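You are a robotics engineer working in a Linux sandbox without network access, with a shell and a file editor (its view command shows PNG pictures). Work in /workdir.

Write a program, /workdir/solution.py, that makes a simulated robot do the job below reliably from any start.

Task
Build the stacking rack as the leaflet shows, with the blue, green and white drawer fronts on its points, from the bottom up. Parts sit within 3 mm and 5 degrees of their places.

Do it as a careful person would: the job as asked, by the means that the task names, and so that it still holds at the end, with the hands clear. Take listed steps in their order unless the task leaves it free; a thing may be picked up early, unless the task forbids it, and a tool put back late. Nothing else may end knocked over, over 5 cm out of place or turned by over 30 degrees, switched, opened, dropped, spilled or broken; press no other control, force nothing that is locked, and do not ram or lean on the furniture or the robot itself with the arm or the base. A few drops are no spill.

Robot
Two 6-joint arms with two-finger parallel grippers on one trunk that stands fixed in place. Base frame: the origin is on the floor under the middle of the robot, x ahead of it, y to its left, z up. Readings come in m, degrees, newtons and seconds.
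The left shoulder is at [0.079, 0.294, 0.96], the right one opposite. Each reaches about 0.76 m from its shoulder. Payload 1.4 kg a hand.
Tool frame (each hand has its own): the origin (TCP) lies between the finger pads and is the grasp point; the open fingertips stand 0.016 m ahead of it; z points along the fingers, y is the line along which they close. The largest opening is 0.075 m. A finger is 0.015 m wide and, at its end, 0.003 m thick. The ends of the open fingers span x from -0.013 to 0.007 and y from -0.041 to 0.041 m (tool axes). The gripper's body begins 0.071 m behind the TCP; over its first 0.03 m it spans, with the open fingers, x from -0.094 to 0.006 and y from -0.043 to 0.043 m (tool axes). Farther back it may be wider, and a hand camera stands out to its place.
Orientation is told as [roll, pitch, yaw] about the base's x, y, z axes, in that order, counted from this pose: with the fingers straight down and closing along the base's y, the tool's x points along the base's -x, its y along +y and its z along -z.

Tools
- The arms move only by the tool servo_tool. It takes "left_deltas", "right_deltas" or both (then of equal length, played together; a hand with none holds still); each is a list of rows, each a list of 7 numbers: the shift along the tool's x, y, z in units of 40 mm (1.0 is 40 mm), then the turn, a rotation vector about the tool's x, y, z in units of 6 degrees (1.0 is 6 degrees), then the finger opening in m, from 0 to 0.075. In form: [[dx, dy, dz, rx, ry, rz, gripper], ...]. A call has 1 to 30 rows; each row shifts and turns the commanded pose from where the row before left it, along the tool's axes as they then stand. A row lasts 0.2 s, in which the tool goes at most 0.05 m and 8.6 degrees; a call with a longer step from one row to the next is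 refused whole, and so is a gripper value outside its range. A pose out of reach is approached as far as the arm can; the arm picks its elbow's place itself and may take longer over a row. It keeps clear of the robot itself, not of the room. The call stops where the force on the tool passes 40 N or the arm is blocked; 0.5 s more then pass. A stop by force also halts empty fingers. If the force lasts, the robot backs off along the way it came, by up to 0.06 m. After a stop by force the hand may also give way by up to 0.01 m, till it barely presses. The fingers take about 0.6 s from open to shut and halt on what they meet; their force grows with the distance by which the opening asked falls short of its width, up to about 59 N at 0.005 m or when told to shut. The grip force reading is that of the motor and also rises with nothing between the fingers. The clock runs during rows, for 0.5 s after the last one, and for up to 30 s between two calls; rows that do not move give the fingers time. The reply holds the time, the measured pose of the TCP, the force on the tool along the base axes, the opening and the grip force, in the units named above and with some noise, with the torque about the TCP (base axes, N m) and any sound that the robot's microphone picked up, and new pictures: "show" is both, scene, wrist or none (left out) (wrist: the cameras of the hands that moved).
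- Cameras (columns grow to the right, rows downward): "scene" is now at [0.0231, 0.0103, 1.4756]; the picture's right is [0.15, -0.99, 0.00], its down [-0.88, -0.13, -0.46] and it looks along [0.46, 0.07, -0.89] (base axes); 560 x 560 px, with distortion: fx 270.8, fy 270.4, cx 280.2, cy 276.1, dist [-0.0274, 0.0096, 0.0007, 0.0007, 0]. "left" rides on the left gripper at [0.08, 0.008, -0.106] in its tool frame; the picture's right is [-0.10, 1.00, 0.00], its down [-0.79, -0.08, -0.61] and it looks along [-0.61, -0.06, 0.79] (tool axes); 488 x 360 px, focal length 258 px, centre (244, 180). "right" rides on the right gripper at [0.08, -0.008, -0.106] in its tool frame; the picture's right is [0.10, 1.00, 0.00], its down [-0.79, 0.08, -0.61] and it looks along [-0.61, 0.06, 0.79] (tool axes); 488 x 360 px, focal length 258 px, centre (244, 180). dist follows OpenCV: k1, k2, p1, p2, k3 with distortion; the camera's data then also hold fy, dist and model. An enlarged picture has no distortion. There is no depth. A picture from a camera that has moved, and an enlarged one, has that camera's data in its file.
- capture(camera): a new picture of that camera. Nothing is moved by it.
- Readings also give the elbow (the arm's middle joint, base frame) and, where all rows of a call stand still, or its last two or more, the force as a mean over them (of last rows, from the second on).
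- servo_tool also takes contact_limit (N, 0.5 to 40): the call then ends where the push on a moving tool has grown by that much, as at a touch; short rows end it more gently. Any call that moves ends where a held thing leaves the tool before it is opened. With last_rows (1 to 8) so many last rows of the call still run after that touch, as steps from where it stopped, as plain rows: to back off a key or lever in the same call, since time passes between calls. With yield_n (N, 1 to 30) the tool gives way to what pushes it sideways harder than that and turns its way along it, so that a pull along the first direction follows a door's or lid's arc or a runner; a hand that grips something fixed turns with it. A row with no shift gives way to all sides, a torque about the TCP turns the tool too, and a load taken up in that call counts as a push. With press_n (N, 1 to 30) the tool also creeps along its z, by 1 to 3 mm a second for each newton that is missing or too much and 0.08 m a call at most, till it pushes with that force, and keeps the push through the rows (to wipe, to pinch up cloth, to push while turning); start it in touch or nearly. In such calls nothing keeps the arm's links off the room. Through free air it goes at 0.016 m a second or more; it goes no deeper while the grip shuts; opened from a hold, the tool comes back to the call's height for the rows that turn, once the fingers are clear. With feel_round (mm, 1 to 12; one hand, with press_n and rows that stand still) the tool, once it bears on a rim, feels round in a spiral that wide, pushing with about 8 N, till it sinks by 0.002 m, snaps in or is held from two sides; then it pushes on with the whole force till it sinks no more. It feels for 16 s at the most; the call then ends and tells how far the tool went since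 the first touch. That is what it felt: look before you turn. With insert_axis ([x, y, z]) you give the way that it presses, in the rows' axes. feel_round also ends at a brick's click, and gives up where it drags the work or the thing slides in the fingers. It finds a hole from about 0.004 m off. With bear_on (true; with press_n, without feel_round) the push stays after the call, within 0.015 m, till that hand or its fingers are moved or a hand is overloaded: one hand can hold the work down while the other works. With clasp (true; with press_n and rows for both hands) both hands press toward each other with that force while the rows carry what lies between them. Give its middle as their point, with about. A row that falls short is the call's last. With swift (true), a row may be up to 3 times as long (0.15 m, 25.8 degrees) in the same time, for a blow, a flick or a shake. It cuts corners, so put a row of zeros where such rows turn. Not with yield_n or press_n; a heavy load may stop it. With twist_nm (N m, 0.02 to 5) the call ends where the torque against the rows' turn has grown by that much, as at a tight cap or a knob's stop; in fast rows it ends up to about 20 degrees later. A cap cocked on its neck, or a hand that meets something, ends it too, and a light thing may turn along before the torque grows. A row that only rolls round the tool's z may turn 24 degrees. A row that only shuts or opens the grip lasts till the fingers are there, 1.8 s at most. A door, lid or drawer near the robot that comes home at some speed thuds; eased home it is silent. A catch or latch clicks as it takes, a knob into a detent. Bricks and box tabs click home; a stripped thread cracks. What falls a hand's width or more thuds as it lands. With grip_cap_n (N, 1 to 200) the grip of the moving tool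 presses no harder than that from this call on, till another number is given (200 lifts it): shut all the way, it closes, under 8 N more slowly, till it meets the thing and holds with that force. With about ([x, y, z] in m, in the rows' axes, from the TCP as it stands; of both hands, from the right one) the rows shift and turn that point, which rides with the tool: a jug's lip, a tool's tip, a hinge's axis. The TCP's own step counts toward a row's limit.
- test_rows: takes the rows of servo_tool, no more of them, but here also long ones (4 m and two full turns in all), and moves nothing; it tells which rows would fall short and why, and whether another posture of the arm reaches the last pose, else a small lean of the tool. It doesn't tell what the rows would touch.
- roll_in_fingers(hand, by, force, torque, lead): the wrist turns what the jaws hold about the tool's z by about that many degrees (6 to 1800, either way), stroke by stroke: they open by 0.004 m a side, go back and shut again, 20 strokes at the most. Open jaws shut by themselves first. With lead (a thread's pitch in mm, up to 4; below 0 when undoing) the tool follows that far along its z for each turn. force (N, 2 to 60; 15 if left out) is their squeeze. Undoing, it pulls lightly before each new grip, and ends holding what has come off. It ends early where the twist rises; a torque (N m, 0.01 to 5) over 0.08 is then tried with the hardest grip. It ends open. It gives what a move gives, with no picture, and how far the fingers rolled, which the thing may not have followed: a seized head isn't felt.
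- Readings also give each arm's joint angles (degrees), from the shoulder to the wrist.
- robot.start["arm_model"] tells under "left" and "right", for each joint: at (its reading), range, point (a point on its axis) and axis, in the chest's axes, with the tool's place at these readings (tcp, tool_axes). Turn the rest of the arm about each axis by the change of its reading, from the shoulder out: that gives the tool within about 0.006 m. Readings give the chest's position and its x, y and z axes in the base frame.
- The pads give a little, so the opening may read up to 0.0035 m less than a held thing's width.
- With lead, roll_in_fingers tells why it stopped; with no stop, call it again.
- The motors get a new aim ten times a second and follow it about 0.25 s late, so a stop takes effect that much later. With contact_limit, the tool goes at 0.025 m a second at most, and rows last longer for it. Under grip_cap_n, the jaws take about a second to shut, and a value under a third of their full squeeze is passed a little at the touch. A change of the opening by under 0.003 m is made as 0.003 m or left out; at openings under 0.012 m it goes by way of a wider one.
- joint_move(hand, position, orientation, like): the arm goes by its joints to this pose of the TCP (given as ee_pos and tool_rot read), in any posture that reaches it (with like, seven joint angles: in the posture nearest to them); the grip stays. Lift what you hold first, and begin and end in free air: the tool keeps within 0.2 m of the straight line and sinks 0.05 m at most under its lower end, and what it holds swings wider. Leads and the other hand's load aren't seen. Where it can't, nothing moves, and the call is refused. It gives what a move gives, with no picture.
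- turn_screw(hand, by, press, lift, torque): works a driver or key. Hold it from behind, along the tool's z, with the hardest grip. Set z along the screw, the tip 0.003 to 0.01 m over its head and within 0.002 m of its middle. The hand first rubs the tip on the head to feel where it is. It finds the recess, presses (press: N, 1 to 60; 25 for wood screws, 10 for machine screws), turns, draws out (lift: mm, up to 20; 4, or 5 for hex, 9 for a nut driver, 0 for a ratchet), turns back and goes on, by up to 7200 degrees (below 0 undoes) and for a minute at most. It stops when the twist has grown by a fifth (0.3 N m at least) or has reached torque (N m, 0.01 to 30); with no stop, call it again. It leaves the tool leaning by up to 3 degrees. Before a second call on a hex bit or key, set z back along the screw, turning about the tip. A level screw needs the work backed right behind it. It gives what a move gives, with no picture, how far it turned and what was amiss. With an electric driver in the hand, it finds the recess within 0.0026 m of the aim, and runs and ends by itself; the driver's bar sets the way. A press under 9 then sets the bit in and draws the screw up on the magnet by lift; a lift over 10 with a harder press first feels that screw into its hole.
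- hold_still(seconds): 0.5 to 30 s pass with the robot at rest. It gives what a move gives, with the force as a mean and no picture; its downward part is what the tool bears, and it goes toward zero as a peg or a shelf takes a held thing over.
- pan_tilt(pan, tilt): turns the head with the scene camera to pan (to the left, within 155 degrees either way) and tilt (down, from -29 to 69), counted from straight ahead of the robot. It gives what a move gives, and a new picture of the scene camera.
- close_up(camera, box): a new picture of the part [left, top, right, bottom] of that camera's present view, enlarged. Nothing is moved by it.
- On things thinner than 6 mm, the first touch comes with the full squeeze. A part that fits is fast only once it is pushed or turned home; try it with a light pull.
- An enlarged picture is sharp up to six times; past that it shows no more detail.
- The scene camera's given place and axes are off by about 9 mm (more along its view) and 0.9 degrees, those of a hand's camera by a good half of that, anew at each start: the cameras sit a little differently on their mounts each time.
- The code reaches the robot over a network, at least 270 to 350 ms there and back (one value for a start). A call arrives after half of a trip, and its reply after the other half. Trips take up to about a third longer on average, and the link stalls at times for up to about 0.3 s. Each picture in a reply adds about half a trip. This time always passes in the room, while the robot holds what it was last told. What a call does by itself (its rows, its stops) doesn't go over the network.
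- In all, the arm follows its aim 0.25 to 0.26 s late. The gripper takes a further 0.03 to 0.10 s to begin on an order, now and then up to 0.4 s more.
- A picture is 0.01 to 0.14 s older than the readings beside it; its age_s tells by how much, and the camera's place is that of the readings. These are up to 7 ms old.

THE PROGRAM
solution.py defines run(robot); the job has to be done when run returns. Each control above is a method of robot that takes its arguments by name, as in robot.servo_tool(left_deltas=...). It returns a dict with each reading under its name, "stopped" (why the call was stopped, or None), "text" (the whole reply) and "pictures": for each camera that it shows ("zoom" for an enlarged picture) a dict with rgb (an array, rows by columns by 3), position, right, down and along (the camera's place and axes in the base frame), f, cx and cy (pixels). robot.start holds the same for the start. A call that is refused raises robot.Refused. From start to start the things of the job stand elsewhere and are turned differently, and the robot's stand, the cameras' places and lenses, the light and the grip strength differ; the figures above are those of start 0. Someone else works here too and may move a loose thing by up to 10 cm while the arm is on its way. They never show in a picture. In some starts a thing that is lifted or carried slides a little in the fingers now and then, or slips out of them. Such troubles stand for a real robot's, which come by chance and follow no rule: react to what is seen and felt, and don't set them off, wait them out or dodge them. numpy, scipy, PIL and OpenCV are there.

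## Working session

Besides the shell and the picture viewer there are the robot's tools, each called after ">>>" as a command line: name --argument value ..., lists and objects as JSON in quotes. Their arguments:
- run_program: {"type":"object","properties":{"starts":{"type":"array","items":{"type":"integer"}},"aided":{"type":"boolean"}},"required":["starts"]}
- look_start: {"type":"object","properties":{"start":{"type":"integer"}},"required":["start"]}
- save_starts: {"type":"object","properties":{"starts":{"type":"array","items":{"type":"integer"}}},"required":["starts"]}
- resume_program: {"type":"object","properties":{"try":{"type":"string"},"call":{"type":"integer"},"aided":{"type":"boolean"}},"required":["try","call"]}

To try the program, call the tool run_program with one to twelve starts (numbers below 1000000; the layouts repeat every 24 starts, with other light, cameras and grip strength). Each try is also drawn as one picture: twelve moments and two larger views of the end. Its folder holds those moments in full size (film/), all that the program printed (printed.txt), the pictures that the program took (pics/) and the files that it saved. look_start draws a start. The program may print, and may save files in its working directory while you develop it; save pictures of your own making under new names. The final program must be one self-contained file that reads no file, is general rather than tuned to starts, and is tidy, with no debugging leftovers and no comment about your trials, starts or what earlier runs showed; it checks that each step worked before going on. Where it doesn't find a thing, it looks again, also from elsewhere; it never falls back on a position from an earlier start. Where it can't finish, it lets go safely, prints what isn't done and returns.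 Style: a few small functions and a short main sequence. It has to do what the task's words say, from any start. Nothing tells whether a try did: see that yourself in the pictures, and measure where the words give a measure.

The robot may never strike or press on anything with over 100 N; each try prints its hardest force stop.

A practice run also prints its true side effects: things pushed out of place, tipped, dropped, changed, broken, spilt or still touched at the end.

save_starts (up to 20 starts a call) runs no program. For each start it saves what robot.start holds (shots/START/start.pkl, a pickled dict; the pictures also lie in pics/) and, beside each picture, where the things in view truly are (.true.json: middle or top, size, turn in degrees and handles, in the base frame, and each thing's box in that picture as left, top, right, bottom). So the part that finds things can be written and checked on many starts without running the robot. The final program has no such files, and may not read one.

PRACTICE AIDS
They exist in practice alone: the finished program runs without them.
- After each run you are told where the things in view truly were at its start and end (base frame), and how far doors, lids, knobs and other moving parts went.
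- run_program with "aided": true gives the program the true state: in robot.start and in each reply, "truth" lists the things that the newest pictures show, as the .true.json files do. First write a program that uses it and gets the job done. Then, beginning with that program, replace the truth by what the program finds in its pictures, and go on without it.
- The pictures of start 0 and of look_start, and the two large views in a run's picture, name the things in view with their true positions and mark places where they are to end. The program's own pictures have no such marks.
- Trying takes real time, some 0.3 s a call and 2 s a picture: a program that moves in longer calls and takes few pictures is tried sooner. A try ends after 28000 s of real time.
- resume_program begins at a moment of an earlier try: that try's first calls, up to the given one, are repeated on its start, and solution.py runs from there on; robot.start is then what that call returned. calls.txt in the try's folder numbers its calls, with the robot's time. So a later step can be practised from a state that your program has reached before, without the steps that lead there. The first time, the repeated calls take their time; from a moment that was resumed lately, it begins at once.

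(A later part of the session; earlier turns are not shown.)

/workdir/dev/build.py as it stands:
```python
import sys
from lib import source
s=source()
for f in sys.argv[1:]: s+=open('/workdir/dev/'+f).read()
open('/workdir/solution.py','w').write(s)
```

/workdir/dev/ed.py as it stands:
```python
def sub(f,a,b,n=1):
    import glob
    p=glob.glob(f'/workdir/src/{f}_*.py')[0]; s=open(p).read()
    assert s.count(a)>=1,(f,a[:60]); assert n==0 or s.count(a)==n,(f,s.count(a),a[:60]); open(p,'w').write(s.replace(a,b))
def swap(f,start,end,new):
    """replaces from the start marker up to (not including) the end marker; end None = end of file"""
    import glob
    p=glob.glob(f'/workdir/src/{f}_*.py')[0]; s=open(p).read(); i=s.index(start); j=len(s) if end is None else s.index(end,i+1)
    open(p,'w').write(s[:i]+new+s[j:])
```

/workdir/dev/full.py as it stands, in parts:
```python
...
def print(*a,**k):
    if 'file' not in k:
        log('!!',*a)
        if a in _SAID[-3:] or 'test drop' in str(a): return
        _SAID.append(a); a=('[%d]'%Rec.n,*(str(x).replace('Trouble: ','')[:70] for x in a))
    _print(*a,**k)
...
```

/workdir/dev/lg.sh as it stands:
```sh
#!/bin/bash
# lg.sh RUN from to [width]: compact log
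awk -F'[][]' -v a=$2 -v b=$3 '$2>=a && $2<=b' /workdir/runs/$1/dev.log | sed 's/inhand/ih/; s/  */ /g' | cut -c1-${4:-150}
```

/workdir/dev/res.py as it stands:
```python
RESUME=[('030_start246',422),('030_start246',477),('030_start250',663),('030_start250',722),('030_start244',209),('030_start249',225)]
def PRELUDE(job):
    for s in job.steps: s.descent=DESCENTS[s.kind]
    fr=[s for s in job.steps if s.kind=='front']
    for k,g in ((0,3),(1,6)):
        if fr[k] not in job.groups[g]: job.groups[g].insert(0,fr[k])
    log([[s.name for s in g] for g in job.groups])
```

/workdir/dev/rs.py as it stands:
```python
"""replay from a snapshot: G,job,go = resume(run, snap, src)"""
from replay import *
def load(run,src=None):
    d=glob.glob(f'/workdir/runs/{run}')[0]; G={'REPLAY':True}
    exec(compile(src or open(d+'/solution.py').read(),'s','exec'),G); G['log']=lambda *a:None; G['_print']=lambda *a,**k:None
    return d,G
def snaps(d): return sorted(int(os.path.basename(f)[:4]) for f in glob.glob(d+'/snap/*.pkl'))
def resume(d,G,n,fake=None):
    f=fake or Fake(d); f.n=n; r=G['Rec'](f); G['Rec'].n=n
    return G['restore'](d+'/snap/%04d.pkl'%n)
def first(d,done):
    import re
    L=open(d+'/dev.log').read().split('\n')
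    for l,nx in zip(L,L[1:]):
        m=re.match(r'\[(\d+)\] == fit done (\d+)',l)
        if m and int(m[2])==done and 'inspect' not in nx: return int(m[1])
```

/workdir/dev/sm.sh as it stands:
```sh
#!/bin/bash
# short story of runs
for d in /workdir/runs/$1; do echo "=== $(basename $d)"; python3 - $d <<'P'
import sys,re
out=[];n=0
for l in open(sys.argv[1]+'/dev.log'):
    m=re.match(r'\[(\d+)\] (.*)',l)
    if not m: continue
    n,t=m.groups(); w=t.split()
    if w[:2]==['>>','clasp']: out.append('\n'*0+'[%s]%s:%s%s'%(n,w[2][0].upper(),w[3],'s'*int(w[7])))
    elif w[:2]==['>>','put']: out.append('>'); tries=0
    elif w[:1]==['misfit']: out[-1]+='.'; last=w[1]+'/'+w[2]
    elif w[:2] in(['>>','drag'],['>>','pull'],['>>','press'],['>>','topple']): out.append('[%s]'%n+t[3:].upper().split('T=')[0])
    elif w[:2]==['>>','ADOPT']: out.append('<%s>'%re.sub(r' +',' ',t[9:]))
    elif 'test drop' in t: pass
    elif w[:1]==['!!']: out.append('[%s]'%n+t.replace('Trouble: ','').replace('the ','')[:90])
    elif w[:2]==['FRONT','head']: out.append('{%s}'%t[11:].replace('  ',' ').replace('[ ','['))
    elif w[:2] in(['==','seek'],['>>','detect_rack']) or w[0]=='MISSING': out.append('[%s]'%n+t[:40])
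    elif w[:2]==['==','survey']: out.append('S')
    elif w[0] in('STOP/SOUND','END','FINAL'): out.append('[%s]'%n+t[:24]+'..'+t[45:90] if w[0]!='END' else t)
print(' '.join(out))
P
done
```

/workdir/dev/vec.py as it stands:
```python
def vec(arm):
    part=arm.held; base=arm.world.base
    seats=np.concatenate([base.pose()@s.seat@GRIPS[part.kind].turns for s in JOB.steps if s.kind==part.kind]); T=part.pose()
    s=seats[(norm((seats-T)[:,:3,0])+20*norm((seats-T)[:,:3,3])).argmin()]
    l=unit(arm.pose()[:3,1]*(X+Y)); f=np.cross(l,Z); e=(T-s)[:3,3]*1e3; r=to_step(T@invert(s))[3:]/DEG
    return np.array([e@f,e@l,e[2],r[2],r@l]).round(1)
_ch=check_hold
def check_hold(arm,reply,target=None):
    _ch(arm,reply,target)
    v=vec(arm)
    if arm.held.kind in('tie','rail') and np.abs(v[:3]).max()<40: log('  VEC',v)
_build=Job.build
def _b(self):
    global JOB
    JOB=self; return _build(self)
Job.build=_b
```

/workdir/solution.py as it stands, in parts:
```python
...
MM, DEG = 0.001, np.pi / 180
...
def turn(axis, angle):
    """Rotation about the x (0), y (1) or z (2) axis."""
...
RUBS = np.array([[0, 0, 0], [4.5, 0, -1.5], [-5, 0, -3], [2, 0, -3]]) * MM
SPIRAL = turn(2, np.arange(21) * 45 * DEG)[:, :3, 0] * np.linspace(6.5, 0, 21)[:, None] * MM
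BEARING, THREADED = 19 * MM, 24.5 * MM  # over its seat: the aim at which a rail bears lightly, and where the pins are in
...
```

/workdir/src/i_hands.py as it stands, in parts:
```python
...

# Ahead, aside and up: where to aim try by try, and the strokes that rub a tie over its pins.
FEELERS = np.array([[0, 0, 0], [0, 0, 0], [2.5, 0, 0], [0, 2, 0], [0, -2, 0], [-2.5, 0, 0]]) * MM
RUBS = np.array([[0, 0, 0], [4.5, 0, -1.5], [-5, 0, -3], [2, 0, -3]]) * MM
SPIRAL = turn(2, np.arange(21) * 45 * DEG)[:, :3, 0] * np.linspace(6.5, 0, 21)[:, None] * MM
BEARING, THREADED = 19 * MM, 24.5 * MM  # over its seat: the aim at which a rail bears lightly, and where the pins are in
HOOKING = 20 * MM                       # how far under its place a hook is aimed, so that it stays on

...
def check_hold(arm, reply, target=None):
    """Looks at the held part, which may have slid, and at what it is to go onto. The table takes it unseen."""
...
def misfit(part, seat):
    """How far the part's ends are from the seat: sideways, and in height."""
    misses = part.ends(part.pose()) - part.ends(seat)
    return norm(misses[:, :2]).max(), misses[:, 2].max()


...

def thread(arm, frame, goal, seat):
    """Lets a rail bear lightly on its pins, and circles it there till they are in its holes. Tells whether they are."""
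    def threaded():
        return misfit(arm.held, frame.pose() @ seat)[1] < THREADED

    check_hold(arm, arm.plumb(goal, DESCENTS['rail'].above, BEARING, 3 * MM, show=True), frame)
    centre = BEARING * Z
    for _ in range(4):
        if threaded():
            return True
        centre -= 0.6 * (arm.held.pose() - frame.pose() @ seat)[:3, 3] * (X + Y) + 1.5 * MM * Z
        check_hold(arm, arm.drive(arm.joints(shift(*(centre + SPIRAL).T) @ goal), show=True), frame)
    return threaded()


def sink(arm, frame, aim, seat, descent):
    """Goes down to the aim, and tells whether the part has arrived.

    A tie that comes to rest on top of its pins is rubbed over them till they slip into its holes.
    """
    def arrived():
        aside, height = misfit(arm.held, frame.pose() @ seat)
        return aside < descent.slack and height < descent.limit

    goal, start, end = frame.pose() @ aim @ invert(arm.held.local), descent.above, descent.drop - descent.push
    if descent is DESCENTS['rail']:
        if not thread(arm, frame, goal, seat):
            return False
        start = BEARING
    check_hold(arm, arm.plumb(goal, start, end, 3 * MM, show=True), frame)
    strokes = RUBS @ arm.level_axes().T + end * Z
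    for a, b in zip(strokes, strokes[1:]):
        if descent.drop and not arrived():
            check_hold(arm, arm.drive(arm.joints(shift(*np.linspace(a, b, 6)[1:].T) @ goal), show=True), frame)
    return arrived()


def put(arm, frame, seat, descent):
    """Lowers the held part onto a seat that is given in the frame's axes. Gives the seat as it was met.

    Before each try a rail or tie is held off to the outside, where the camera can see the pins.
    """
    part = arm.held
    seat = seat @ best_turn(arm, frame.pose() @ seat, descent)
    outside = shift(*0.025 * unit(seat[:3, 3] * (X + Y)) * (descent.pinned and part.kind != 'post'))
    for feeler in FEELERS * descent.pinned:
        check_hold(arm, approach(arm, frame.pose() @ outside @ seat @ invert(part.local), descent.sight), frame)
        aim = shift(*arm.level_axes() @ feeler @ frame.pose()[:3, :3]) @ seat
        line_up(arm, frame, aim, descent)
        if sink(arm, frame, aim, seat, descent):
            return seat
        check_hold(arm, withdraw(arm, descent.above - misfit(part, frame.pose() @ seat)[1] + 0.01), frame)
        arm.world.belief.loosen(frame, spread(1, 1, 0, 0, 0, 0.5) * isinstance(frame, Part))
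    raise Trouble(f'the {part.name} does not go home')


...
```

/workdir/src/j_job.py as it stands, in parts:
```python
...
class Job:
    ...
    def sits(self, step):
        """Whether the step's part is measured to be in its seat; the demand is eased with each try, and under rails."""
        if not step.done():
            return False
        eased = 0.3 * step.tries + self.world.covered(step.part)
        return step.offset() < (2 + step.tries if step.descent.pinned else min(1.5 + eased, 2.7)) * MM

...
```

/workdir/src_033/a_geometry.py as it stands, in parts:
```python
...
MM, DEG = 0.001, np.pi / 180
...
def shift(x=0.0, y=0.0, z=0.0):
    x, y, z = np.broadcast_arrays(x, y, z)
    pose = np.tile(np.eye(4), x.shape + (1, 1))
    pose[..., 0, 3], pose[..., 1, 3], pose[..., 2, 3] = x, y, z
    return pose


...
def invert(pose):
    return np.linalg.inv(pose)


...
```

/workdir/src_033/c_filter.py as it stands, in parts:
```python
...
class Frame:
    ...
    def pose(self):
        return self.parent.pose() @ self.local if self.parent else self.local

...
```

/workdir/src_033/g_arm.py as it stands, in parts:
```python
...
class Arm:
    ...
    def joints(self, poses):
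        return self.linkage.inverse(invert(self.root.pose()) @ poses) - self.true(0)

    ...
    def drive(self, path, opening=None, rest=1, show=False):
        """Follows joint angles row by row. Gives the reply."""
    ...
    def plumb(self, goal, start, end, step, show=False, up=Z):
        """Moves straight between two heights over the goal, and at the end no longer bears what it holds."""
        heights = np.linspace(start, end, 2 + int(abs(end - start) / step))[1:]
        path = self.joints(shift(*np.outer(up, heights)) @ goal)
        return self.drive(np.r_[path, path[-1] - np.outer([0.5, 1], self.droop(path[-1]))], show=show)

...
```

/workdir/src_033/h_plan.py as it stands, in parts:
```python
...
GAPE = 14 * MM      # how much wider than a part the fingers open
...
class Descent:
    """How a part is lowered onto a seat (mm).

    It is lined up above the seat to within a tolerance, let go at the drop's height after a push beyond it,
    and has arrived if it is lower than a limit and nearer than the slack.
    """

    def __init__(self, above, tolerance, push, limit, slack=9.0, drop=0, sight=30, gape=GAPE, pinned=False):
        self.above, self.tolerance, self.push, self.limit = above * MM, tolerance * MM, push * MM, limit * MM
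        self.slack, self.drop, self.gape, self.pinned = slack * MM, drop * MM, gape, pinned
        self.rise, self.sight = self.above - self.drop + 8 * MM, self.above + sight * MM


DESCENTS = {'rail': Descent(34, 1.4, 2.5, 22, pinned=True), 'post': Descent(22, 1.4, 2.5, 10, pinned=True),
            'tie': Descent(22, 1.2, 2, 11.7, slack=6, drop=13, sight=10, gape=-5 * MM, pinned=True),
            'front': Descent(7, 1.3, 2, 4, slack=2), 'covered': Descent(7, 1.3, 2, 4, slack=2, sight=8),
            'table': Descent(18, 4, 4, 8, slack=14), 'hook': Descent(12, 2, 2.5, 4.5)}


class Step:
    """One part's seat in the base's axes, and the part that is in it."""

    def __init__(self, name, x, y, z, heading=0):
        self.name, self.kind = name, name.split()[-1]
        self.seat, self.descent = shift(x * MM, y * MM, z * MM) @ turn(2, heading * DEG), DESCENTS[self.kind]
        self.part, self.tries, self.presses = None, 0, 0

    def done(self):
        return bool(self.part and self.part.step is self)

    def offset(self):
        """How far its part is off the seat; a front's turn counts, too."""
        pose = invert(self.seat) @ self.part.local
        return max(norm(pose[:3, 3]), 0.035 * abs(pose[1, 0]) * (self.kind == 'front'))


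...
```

```bash
cd /workdir/dev; cat > /tmp/e2.py <<'E'
from ed import *
swap('i','def thread(arm, frame, goal, seat):','def put(arm, frame, seat, descent):','''def sink(arm, frame, aim, seat, descent):
    """Goes down to the aim, and tells whether the part has arrived.

    One with two holes first bears lightly on its pins, and is circled there till they slip in.
    """
    def under(limit):
        aside, height = misfit(arm.held, frame.pose() @ seat)
        return aside < descent.slack and height < limit

    def lower(start, end):
        check_hold(arm, arm.plumb(goal, start, end, 3 * MM, show=True), frame)

    goal, end = frame.pose() @ aim @ invert(arm.held.local), descent.drop - descent.push
    bearing, entered = descent.threading or (end, descent.limit)
    lower(descent.above, bearing)
    centre = bearing * Z
    for _ in range(4 * bool(descent.threading)):
        if not under(entered):
            centre -= 0.6 * (arm.held.pose() - frame.pose() @ aim)[:3, 3] * (X + Y) + 1.5 * MM * Z
            check_hold(arm, arm.drive(arm.joints(shift(*(centre + SPIRAL).T) @ goal), show=True), frame)
    if bearing > end and under(entered):
        lower(bearing, end)
    return under(descent.limit)


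'''.replace('bearing','touch'))
sub('i','''# Ahead, aside and up: where to aim try by try, and the strokes that rub a tie over its pins.
''','''# Ahead, aside and up: where to aim try by try.
''')
sub('i','''RUBS = np.array([[0, 0, 0], [4.5, 0, -1.5], [-5, 0, -3], [2, 0, -3]]) * MM
''','')
sub('i','''BEARING, THREADED = 19 * MM, 24.5 * MM  # over its seat: the aim at which a rail bears lightly, and where the pins are in
''','')
sub('i','HOOKING = 20 * MM                       #','HOOKING = 20 * MM   #')
swap('h','    It is lined up above the seat','class Step:','''    It is lined up above the seat to within a tolerance, let go at the drop's height after a push beyond it,
    and has arrived if it is lower than a limit and nearer than the slack. Threading has two heights: the aim
    at which the part bears lightly on its pins, and the one under which they have entered.
    """

    def __init__(self, above, tolerance, push, limit, slack=9.0, drop=0, sight=30, gape=GAPE, pinned=False, threading=()):
        self.above, self.tolerance, self.push, self.limit = above * MM, tolerance * MM, push * MM, limit * MM
        self.slack, self.drop, self.gape, self.pinned = slack * MM, drop * MM, gape, pinned
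        self.rise, self.sight = self.above - self.drop + 8 * MM, self.above + sight * MM
        self.threading = [height * MM for height in threading]


DESCENTS = {'rail': Descent(34, 1.4, 2.5, 22, pinned=True, threading=(19, 24.5)),
            'tie': Descent(22, 1.2, 2, 11.7, 6, drop=13, sight=10, gape=-5 * MM, pinned=True, threading=(10.5, 11.7)),
            'post': Descent(22, 1.4, 2.5, 10, pinned=True),
            'front': Descent(7, 1.3, 2, 4, 2), 'covered': Descent(7, 1.3, 2, 4, 2, sight=8),
            'table': Descent(18, 4, 4, 8, 14), 'hook': Descent(12, 2, 2.5, 4.5)}


''')
E
python3 - <<'E'
import sys; sys.path.insert(0,'/workdir/dev'); exec(open('/tmp/e2.py').read())
E
cat >> res.py <<'E'
    if not job.sits(fr[1]) and fr[1].part: fr[1].part.step=None
E
python3 build.py hooks.py full.py vec.py res.py; grep -n "def sink" -A28 ../src/i_hands.py
```

```text
134:def sink(arm, frame, aim, seat, descent):
135-    """Goes down to the aim, and tells whether the part has arrived.
136-
137-    One with two holes first bears lightly on its pins, and is circled there till they slip in.
138-    """
139-    def under(limit):
140-        aside, height = misfit(arm.held, frame.pose() @ seat)
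141-        return aside < descent.slack and height < limit
142-
143-    def lower(start, end):
144-        check_hold(arm, arm.plumb(goal, start, end, 3 * MM, show=True), frame)
145-
146-    goal, end = frame.pose() @ aim @ invert(arm.held.local), descent.drop - descent.push
147-    touch, entered = descent.threading or (end, descent.limit)
148-    lower(descent.above, touch)
149-    centre = touch * Z
150-    for _ in range(4 * bool(descent.threading)):
151-        if not under(entered):
152-            centre -= 0.6 * (arm.held.pose() - frame.pose() @ aim)[:3, 3] * (X + Y) + 1.5 * MM * Z
153-            check_hold(arm, arm.drive(arm.joints(shift(*(centre + SPIRAL).T) @ goal), show=True), frame)
154-    if touch > end and under(entered):
155-        lower(touch, end)
156-    return under(descent.limit)
157-
158-
159-def put(arm, frame, seat, descent):
160-    """Lowers the held part onto a seat that is given in the frame's axes. Gives the seat as it was met.
161-
162-    Before each try a rail or tie is held off to the outside, where the camera can see the pins.
```

>>> resume_program --try "030_start246" --call 477 --aided true

```text
start 246: the program ran to its end; ended at 1470 s after 131 calls; force stops 0; side effects: none; picture: runs/036_start246/film.png
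truly, at the start (base frame, m): rack base middle [0.547, 0.224, 0.764], turned -89.0 degrees; pointed rail middle [0.362, 0.011, 0.751], turned -9.0 degrees; pointed rail middle [0.397, -0.354, 0.751], turned 127.0 degrees; blue slab front middle [0.513, 0.502, 0.761], turned -90.0 degrees; rack post middle [0.366, -0.168, 0.785], turned -110.0 degrees; rack post middle [0.551, -0.073, 0.785], turned -117.0 degrees; rack post middle [0.629, -0.059, 0.785], turned -122.0 degrees; rack post middle [0.717, -0.099, 0.785], turned -56.0 degrees; pointed rail middle [0.456, -0.027, 0.751], turned 27.0 degrees; pointed rail middle [0.673, 0.19, 0.751], turned -174.0 degrees; green slab front middle [0.635, 0.485, 0.761], turned -82.0 degrees; rack post middle [0.341, -0.256, 0.785], turned -92.0 degrees; rack post middle [0.483, -0.254, 0.785], turned -104.0 degrees; rack post middle [0.536, -0.207, 0.785], turned -102.0 degrees; rack post middle [0.742, -0.221, 0.785], turned -80.0 degrees; pointed rail middle [0.639, 0.008, 0.751], turned -77.0 degrees
truly, at the end (base frame, m): rack base middle [0.524, 0.174, 0.764], turned -61.0 degrees; pointed rail middle [0.483, 0.248, 0.771], turned 119.0 degrees; pointed rail middle [0.566, 0.099, 0.845], turned 119.0 degrees; blue slab front middle [0.524, 0.174, 0.803], turned -61.0 degrees; rack post middle [0.622, 0.13, 0.891], turned -62.0 degrees; rack post middle [0.427, 0.217, 0.891], turned -3.0 degrees; pointed rail middle [0.566, 0.099, 0.771], turned 119.0 degrees; pointed rail middle [0.483, 0.249, 0.919], turned -61.0 degrees; green slab front middle [0.524, 0.174, 0.877], turned -61.0 degrees; rack post middle [0.427, 0.217, 0.817], turned -105.0 degrees; rack post middle [0.51, 0.068, 0.891], turned -41.0 degrees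; rack post middle [0.51, 0.068, 0.817], turned -87.0 degrees; rack post middle [0.539, 0.28, 0.891], turned 54.0 degrees; pointed rail middle [0.483, 0.248, 0.845], turned -61.0 degrees; pointed rail middle [0.566, 0.099, 0.919], turned -61.0 degrees; white slab front middle [0.523, 0.175, 0.951], turned -61.0 degrees
[131] The rack is built.
```

```bash
cd /workdir/dev; ./sm.sh '036*246'; ./lg.sh 036_start246 0 131 110 | grep -v "see\|misfit" | tr '\n' ' ' | sed 's/VEC //g' | cut -c1-4000
```

```text
=== 036_start246
[0]L:gr2 >... S {gr2 [0.1 -0. ] true [-1.  0.5]} [23]L:wh3 >..... S {wh3 [0.7 0. ] true [0.3 0.9]} [47]L:ti4 >........................ [86]L:ti5 >....... S {wh3 [0.6 -3.2] true [0.1 -3.5]} [109]L:wh3 >.... S {wh3 [1.2 0.2] true [1.2 0.4]} [131]!! The rack is built. END calls 131 cpu 12
[0] /workdir/runs/030_start246/snap/0477.pkl [0] [['rail', 'rail'], ['blue front'], ['blue front', 'post', 'post', 'post', 'post'], ['blue front', 'rail',  [0] == rescue done 15 [0] == fit done 15 [0] >> clasp left gr2 cost 0.0 skew 0 pitch 18 at [0.52 0.17 0.86] grip [ 0. 0. 39.] head 90  [9] >> put gr2 [0.52 0.18 0.85] t=1185 [13] >> release width 20.8 t=1194 [16] == fit done 16 [16] == inspect done 16 [16] FRONT wrist gr2 [ 0. -0.6] true [-1. 0.5] [16] == survey done 16 [23] FRONT head gr2 [ 0.1 -0. ] true [-1. 0.5] [23] offs gr2 [ 0.1 -0. 0. ] True [23] == rescue done 16 [23] == fit done 16 [23] >> clasp left wh3 cost 0.1 skew 0 pitch 26 at [0.39 0.52 0.74] grip [ 0. 0. 39.] head 90 t=0 [31] >> put wh3 [0.52 0.17 0.93] t=1228 [37] >> release width 20.8 t=1245 [40] == fit done 17 [40] == inspect done 17 [40] FRONT wrist wh3 [0.3 0. ] true [0.3 0.9] [40] == survey done 17 [47] FRONT head wh3 [0.7 0. ] true [0.3 0.9] [47] offs wh3 [0.7 0. 0. ] True [47] == rescue done 17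 [47] == fit done 17 [47] >> clasp left ti4 cost 1.0 skew 0 pitch 34 at [0.47 0.72 0.74] grip [-36. 0. 23.] head -0 t=0 [55] >> put ti4 [0.57 0.21 0.92] t=1279 [57] [-0.1 23.7 21.9 0.3 0.2] [58] [ 1.6 -1. 18.2 0.3 -0.3] [59] [-0.4 0.2 21.2 -0.1 0.1] [60] [-0.1 0.8 14.5 -0.1 -0.1] [61] [ 2.7 1.2 13.4 -0.3 -0.5] [62] [ 0.4 0.9 13.8 -0.2 -0.5] [63] [ 1.3 0.7 13.4 -0.1 -0.9] [64] [ 1.9 -0.1 12.6 -0.4 -1.3] [66] [ 2.9 0.1 31.4 -0.4 -1.6] [68] [ 1.3 23. 33.7 -0.5 -0.6] [69] [-0.4 2.9 21.8 -0.2 -0.2] [70] [ 0.3 -0.5 20.9 -0. 0.2] [71] [ 0.6 -0.1 14.2 -0.1 -0.5] [72] [ 1.4 2.1 14. -0.1 -0.5] [73] [ 2. -0.2 13.6 -0.2 -0.8] [74] [ 1.6 0.2 13.6 -0.2 -1.1] [75] [ 2.2 -0.1 12.6 -0.3 -1.3] [77] [ 3.5 0.9 33.2 -0.3 -1.7] [80] [ 3.8 2.3 24.8 0. -0.3] [81] [ 2.5 0.4 19.4 -0.2 -0. ] [82] [ 3.7 1.9 14.2 -0.1 -0.6] [83] [ 3. 0.2 11.1 0.1 -0.3] [83] >> release width 22.8 t=1373 [86] == fit done 18 [86] >> clasp left ti5 cost 0.7 skew 0 pitch 26 at [0.35 0.27 0.74] grip [-33. 0. 24.] head -0 t=1378 [94] >> put ti5 [0.46 0.14 0.92] t=1395 [96] [ -0.5 -26.6 30.3 -0.4 0.2] [97] [ 0.4 -0.2 22. -0. -0.1] [98] [ 2. 0.4 12.9 -0.1 -0.4] [99] [ 1.7 -0. 9.9 0.1 -0.4] [99] >> release width 22.8 t=1412 [102] == fit done 19 [102] == inspect done 19 [102] FRONT wrist wh3 [ 0.3 -3.1] true [ 0.1 -3.5] [102] == survey done 19 [109] FRONT head wh3 [ 0.6 -3.2] true [ 0.1 -3.5] [109] offs wh3 [ 0.6 -3.2 0.4] ti4 [-0.2 0.7 -0.2] ti5 [-0.1 -0.2 0.1] False [109] == fit done 18 [109] >> clasp left wh3 cost 0.1 skew 0 pitch 26 at [0.52 0.18 0.93] grip [ 0. 0. 39.] head 90 t=0 [116] >> put wh3 [0.52 0.18 0.93] t=1444 [121] >> release width 20.8 t=1455 [124] == fit done 19 [124] == inspect done 19 [124] FRONT wrist wh3 [ 0.8 -0.2] true [1.2 0.4] [124] == survey done 19 [131] FRONT head wh3 [1.2 0.2] true [1.2 0.4] [131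] offs wh3 [1.2 0.2 0.1] ti4 [-0.2 0.6 -0.3] ti5 [-0.1 0.1 0.1] True [131] !! The rack is built. [131] END calls 131 cpu 12 
```

```bash
cd /workdir/dev; cat > /tmp/e3.py <<'E'
from ed import *
swap('i','SPIRAL = ','HOOKING =','''# A search for pins: circles that shrink, with a wag about the upright axis.
SPIRAL = np.array([shift(*turn(2, i * 45 * DEG)[:3, 0] * size * 6.5 * MM) @ turn(2, np.sin(i * 72 * DEG) * size * 2.5 * DEG)
                   for i, size in enumerate(np.linspace(1, 0, 21))])
''')
sub('i','''    goal, end = frame.pose() @ aim @ invert(arm.held.local), descent.drop - descent.push
''','''    place, hand, end = frame.pose() @ aim, invert(arm.held.local), descent.drop - descent.push
''')
sub('i','arm.plumb(goal, start, end, 3 * MM, show=True)','arm.plumb(place @ hand, start, end, 3 * MM, show=True)')
sub('i','arm.joints(shift(*(centre + SPIRAL).T) @ goal)','arm.joints(shift(*centre) @ place @ SPIRAL @ hand)')
E
python3 - <<'E'
import sys; sys.path.insert(0,'/workdir/dev'); exec(open('/tmp/e3.py').read())
E
python3 build.py hooks.py full.py vec.py res.py; python3 -c "
exec(open('/workdir/solution.py').read().split('# ======================= development')[0]); print(SPIRAL.shape, SPIRAL[1])"
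```

```text
(21, 4, 4) [[ 0.99922302 -0.03941257  0.          0.00436638]
 [ 0.03941257  0.99922302  0.          0.00436638]
 [ 0.          0.          1.          0.        ]
 [ 0.          0.          0.          1.        ]]
```

>>> resume_program --try "030_start246" --call 477 --aided true

```text
start 246: the program ran to its end; ended at 1460 s after 134 calls; force stops 0; side effects: none; picture: runs/037_start246/film.png
truly, at the start (base frame, m): rack base middle [0.547, 0.224, 0.764], turned -89.0 degrees; pointed rail middle [0.362, 0.011, 0.751], turned -9.0 degrees; pointed rail middle [0.397, -0.354, 0.751], turned 127.0 degrees; blue slab front middle [0.513, 0.502, 0.761], turned -90.0 degrees; rack post middle [0.366, -0.168, 0.785], turned -110.0 degrees; rack post middle [0.551, -0.073, 0.785], turned -117.0 degrees; rack post middle [0.629, -0.059, 0.785], turned -122.0 degrees; rack post middle [0.717, -0.099, 0.785], turned -56.0 degrees; pointed rail middle [0.456, -0.027, 0.751], turned 27.0 degrees; pointed rail middle [0.673, 0.19, 0.751], turned -174.0 degrees; green slab front middle [0.635, 0.485, 0.761], turned -82.0 degrees; rack post middle [0.341, -0.256, 0.785], turned -92.0 degrees; rack post middle [0.483, -0.254, 0.785], turned -104.0 degrees; rack post middle [0.536, -0.207, 0.785], turned -102.0 degrees; rack post middle [0.742, -0.221, 0.785], turned -80.0 degrees; pointed rail middle [0.639, 0.008, 0.751], turned -77.0 degrees
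truly, at the end (base frame, m): rack base middle [0.524, 0.174, 0.764], turned -61.0 degrees; pointed rail middle [0.483, 0.248, 0.771], turned 119.0 degrees; pointed rail middle [0.566, 0.099, 0.845], turned 119.0 degrees; blue slab front middle [0.524, 0.174, 0.803], turned -61.0 degrees; rack post middle [0.622, 0.13, 0.891], turned -62.0 degrees; rack post middle [0.426, 0.217, 0.891], turned -4.0 degrees; pointed rail middle [0.566, 0.099, 0.771], turned 119.0 degrees; pointed rail middle [0.483, 0.249, 0.919], turned -61.0 degrees; green slab front middle [0.524, 0.173, 0.877], turned -61.0 degrees; rack post middle [0.427, 0.217, 0.817], turned -105.0 degrees; rack post middle [0.51, 0.068, 0.891], turned -41.0 degrees; rack post middle [0.51, 0.068, 0.817], turned -87.0 degrees; rack post middle [0.538, 0.279, 0.891], turned 54.0 degrees; pointed rail middle [0.483, 0.248, 0.845], turned -61.0 degrees; pointed rail middle [0.565, 0.099, 0.919], turned -61.0 degrees; white slab front middle [0.523, 0.175, 0.951], turned -61.0 degrees
[134] The rack is built.
```

```bash
cd /workdir/dev; ./sm.sh '037*246'; ./lg.sh 037_start246 47 112 110 | grep -v "see\|misfit" | tr '\n' ' ' | sed 's/VEC //g' | cut -c1-4000; cat rv.py | head -30
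```

```text
=== 037_start246
[0]L:gr2 >.... S {gr2 [-0.5 0.7] true [-1.9 1. ]} [23]L:wh3 >.... S {wh3 [1.4 -0.4] true [1.1 0.4]} [46]L:ti4 >........ S {wh3 [1.4 3. ] true [0.9 4. ]} [73]L:wh3 >... [87]L:ti5 >........ S {wh3 [-1.2 -2.3] true [-1.7 -2.6]} [111]L:wh3 >.... S {wh3 [1.3 -0.1] true [1.2 0.4]} [134]!! The rack is built. END calls 134 cpu 12
[55] >> put ti4 [0.57 0.21 0.92] t=1281 [57] [ 0.3 23.4 23.5 0.3 0.3] [58] [-0.2 -0.5 16.1 0.3 -0.2] [59] [-0.3 -0.8 22.8 0.1 0.1] [60] [ 1.6 1.1 13.8 -0.2 -0.2] [61] [ 1.9 -0.3 12.9 -0.4 -0.4] [62] [-0.7 2.7 14.2 -0.1 -0.6] [63] [ 2. -0.6 7.1 -0.1 -0.5] [63] >> release width 22.8 t=1312 [66] == fit done 18 [66] == inspect done 18 [66] FRONT wrist wh3 [0.4 1.9] true [0.9 4. ] [66] == survey done 18 [73] FRONT head wh3 [1.4 3. ] true [0.9 4. ] [73] offs wh3 [1.4 3. 0.2] False [73] == fit done 17 [73] >> clasp left wh3 cost 0.1 skew 0 pitch 26 at [0.52 0.18 0.93] grip [ 0. 0. 39.] head 90 t=0 [80] >> put wh3 [0.52 0.18 0.93] t=1345 [84] >> release width 20.8 t=1354 [87] == fit done 18 [87] >> clasp left ti5 cost 0.7 skew 0 pitch 26 at [0.35 0.27 0.74] grip [-33. 0. 24.] head -0 t=1359 [95] >> put ti5 [0.46 0.14 0.92] t=1380 [97] [ 1.7 -24.4 31.3 0.1 0.1] [98] [ 0.8 -1.7 21.1 0. 0.1] [99] [ 0.5 -0.5 23.4 -0.3 -0.1] [100] [ 2.2 0.8 12.6 0.1 -0.8] [101] [ 1.3 -0. 8.1 0.1 -0.7] [101] >> release width 22.8 t=1399 [104] == fit done 19 [104] == inspect done 19 [104] FRONT wrist wh3 [-1.5 -2.3] true [-1.7 -2.6] [104] == survey done 19 [111] FRONT head wh3 [-1.2 -2.3] true [-1.7 -2.6] [111] offs wh3 [-1.2 -2.3 0.2] ti4 [-0.1 0.5 -0.4] ti5 [-0.1 0.2 -0. ] False [111] == fit done 18 [111] >> clasp left wh3 cost 0.1 skew 0 pitch 26 at [0.52 0.18 0.93] grip [ 0. 0. 39.] head 90 t=0 
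"""rv.py RUN n..: overlays, replayed from the last snapshot before the first n (env NEW=1: with the present source)"""
from rs import *
ns=list(map(int,sys.argv[2:])); src=source()+''.join(open(f).read() for f in('hooks.py','full.py')) if os.environ.get('NEW') else None
d,G=load(sys.argv[1],src); os.environ['UPTO']=str(max(ns)); ims=[];lab=[]
if os.environ.get('V'): G['log']=lambda *a:print(G['Rec'].n,*a)
def on_view(world,view,balls,out):
    if G['Rec'].n not in ns or G['Rec'].n in lab: return
    sc=float(os.environ.get('SC',1.3)); lab.append(G['Rec'].n)
    if view.size[0]<600:
        b=(np.array(eval(os.environ.get('BOX','(0,0,488,360)')))*sc).astype(int); o=overlay(G,world,view,balls,sc,out) if not os.environ.get('RAW') else np.array(Image.fromarray(view.rgb).resize((int(488*sc),int(360*sc)),Image.BICUBIC)); ims.append(o[b[1]:b[3],b[0]:b[2]])
    else:
        z=float(os.environ.get('HZ',1.5)); o=overlay(G,world,view,balls,z,out) if not os.environ.get('RAW') else np.array(Image.fromarray(view.rgb).resize(tuple((view.size*z).astype(int)),Image.BICUBIC))
        at=world.base.pose()[:3,3]+[0,0,.14] if not os.environ.get('AT') else np.array(eval(os.environ['AT']))
        u,v=(view.project(G['apply'](G['invert'](view.camera.pose()),at[None]))[0]*z).astype(int); w,h=int(244*sc),int(180*sc)
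        ims.append(o[max(v-h,0):v+h,max(u-w,0):u+w])
G['ON_VIEW']=on_view
job=resume(d,G,max(s for s in snaps(d) if s<min(ns))); G['JOB']=job
try: job.build()
except End: pass
except Exception as e: print('EXC',repr(e))
mont(ims,'/workdir/v/a.png',min(len(ims),int(os.environ.get('COLS',2))),1,lab)
```

```bash
cd /workdir/dev; python3 build.py hooks.py full.py vec.py; cp -r ../src ../src_038
```

```text
(no output)
```

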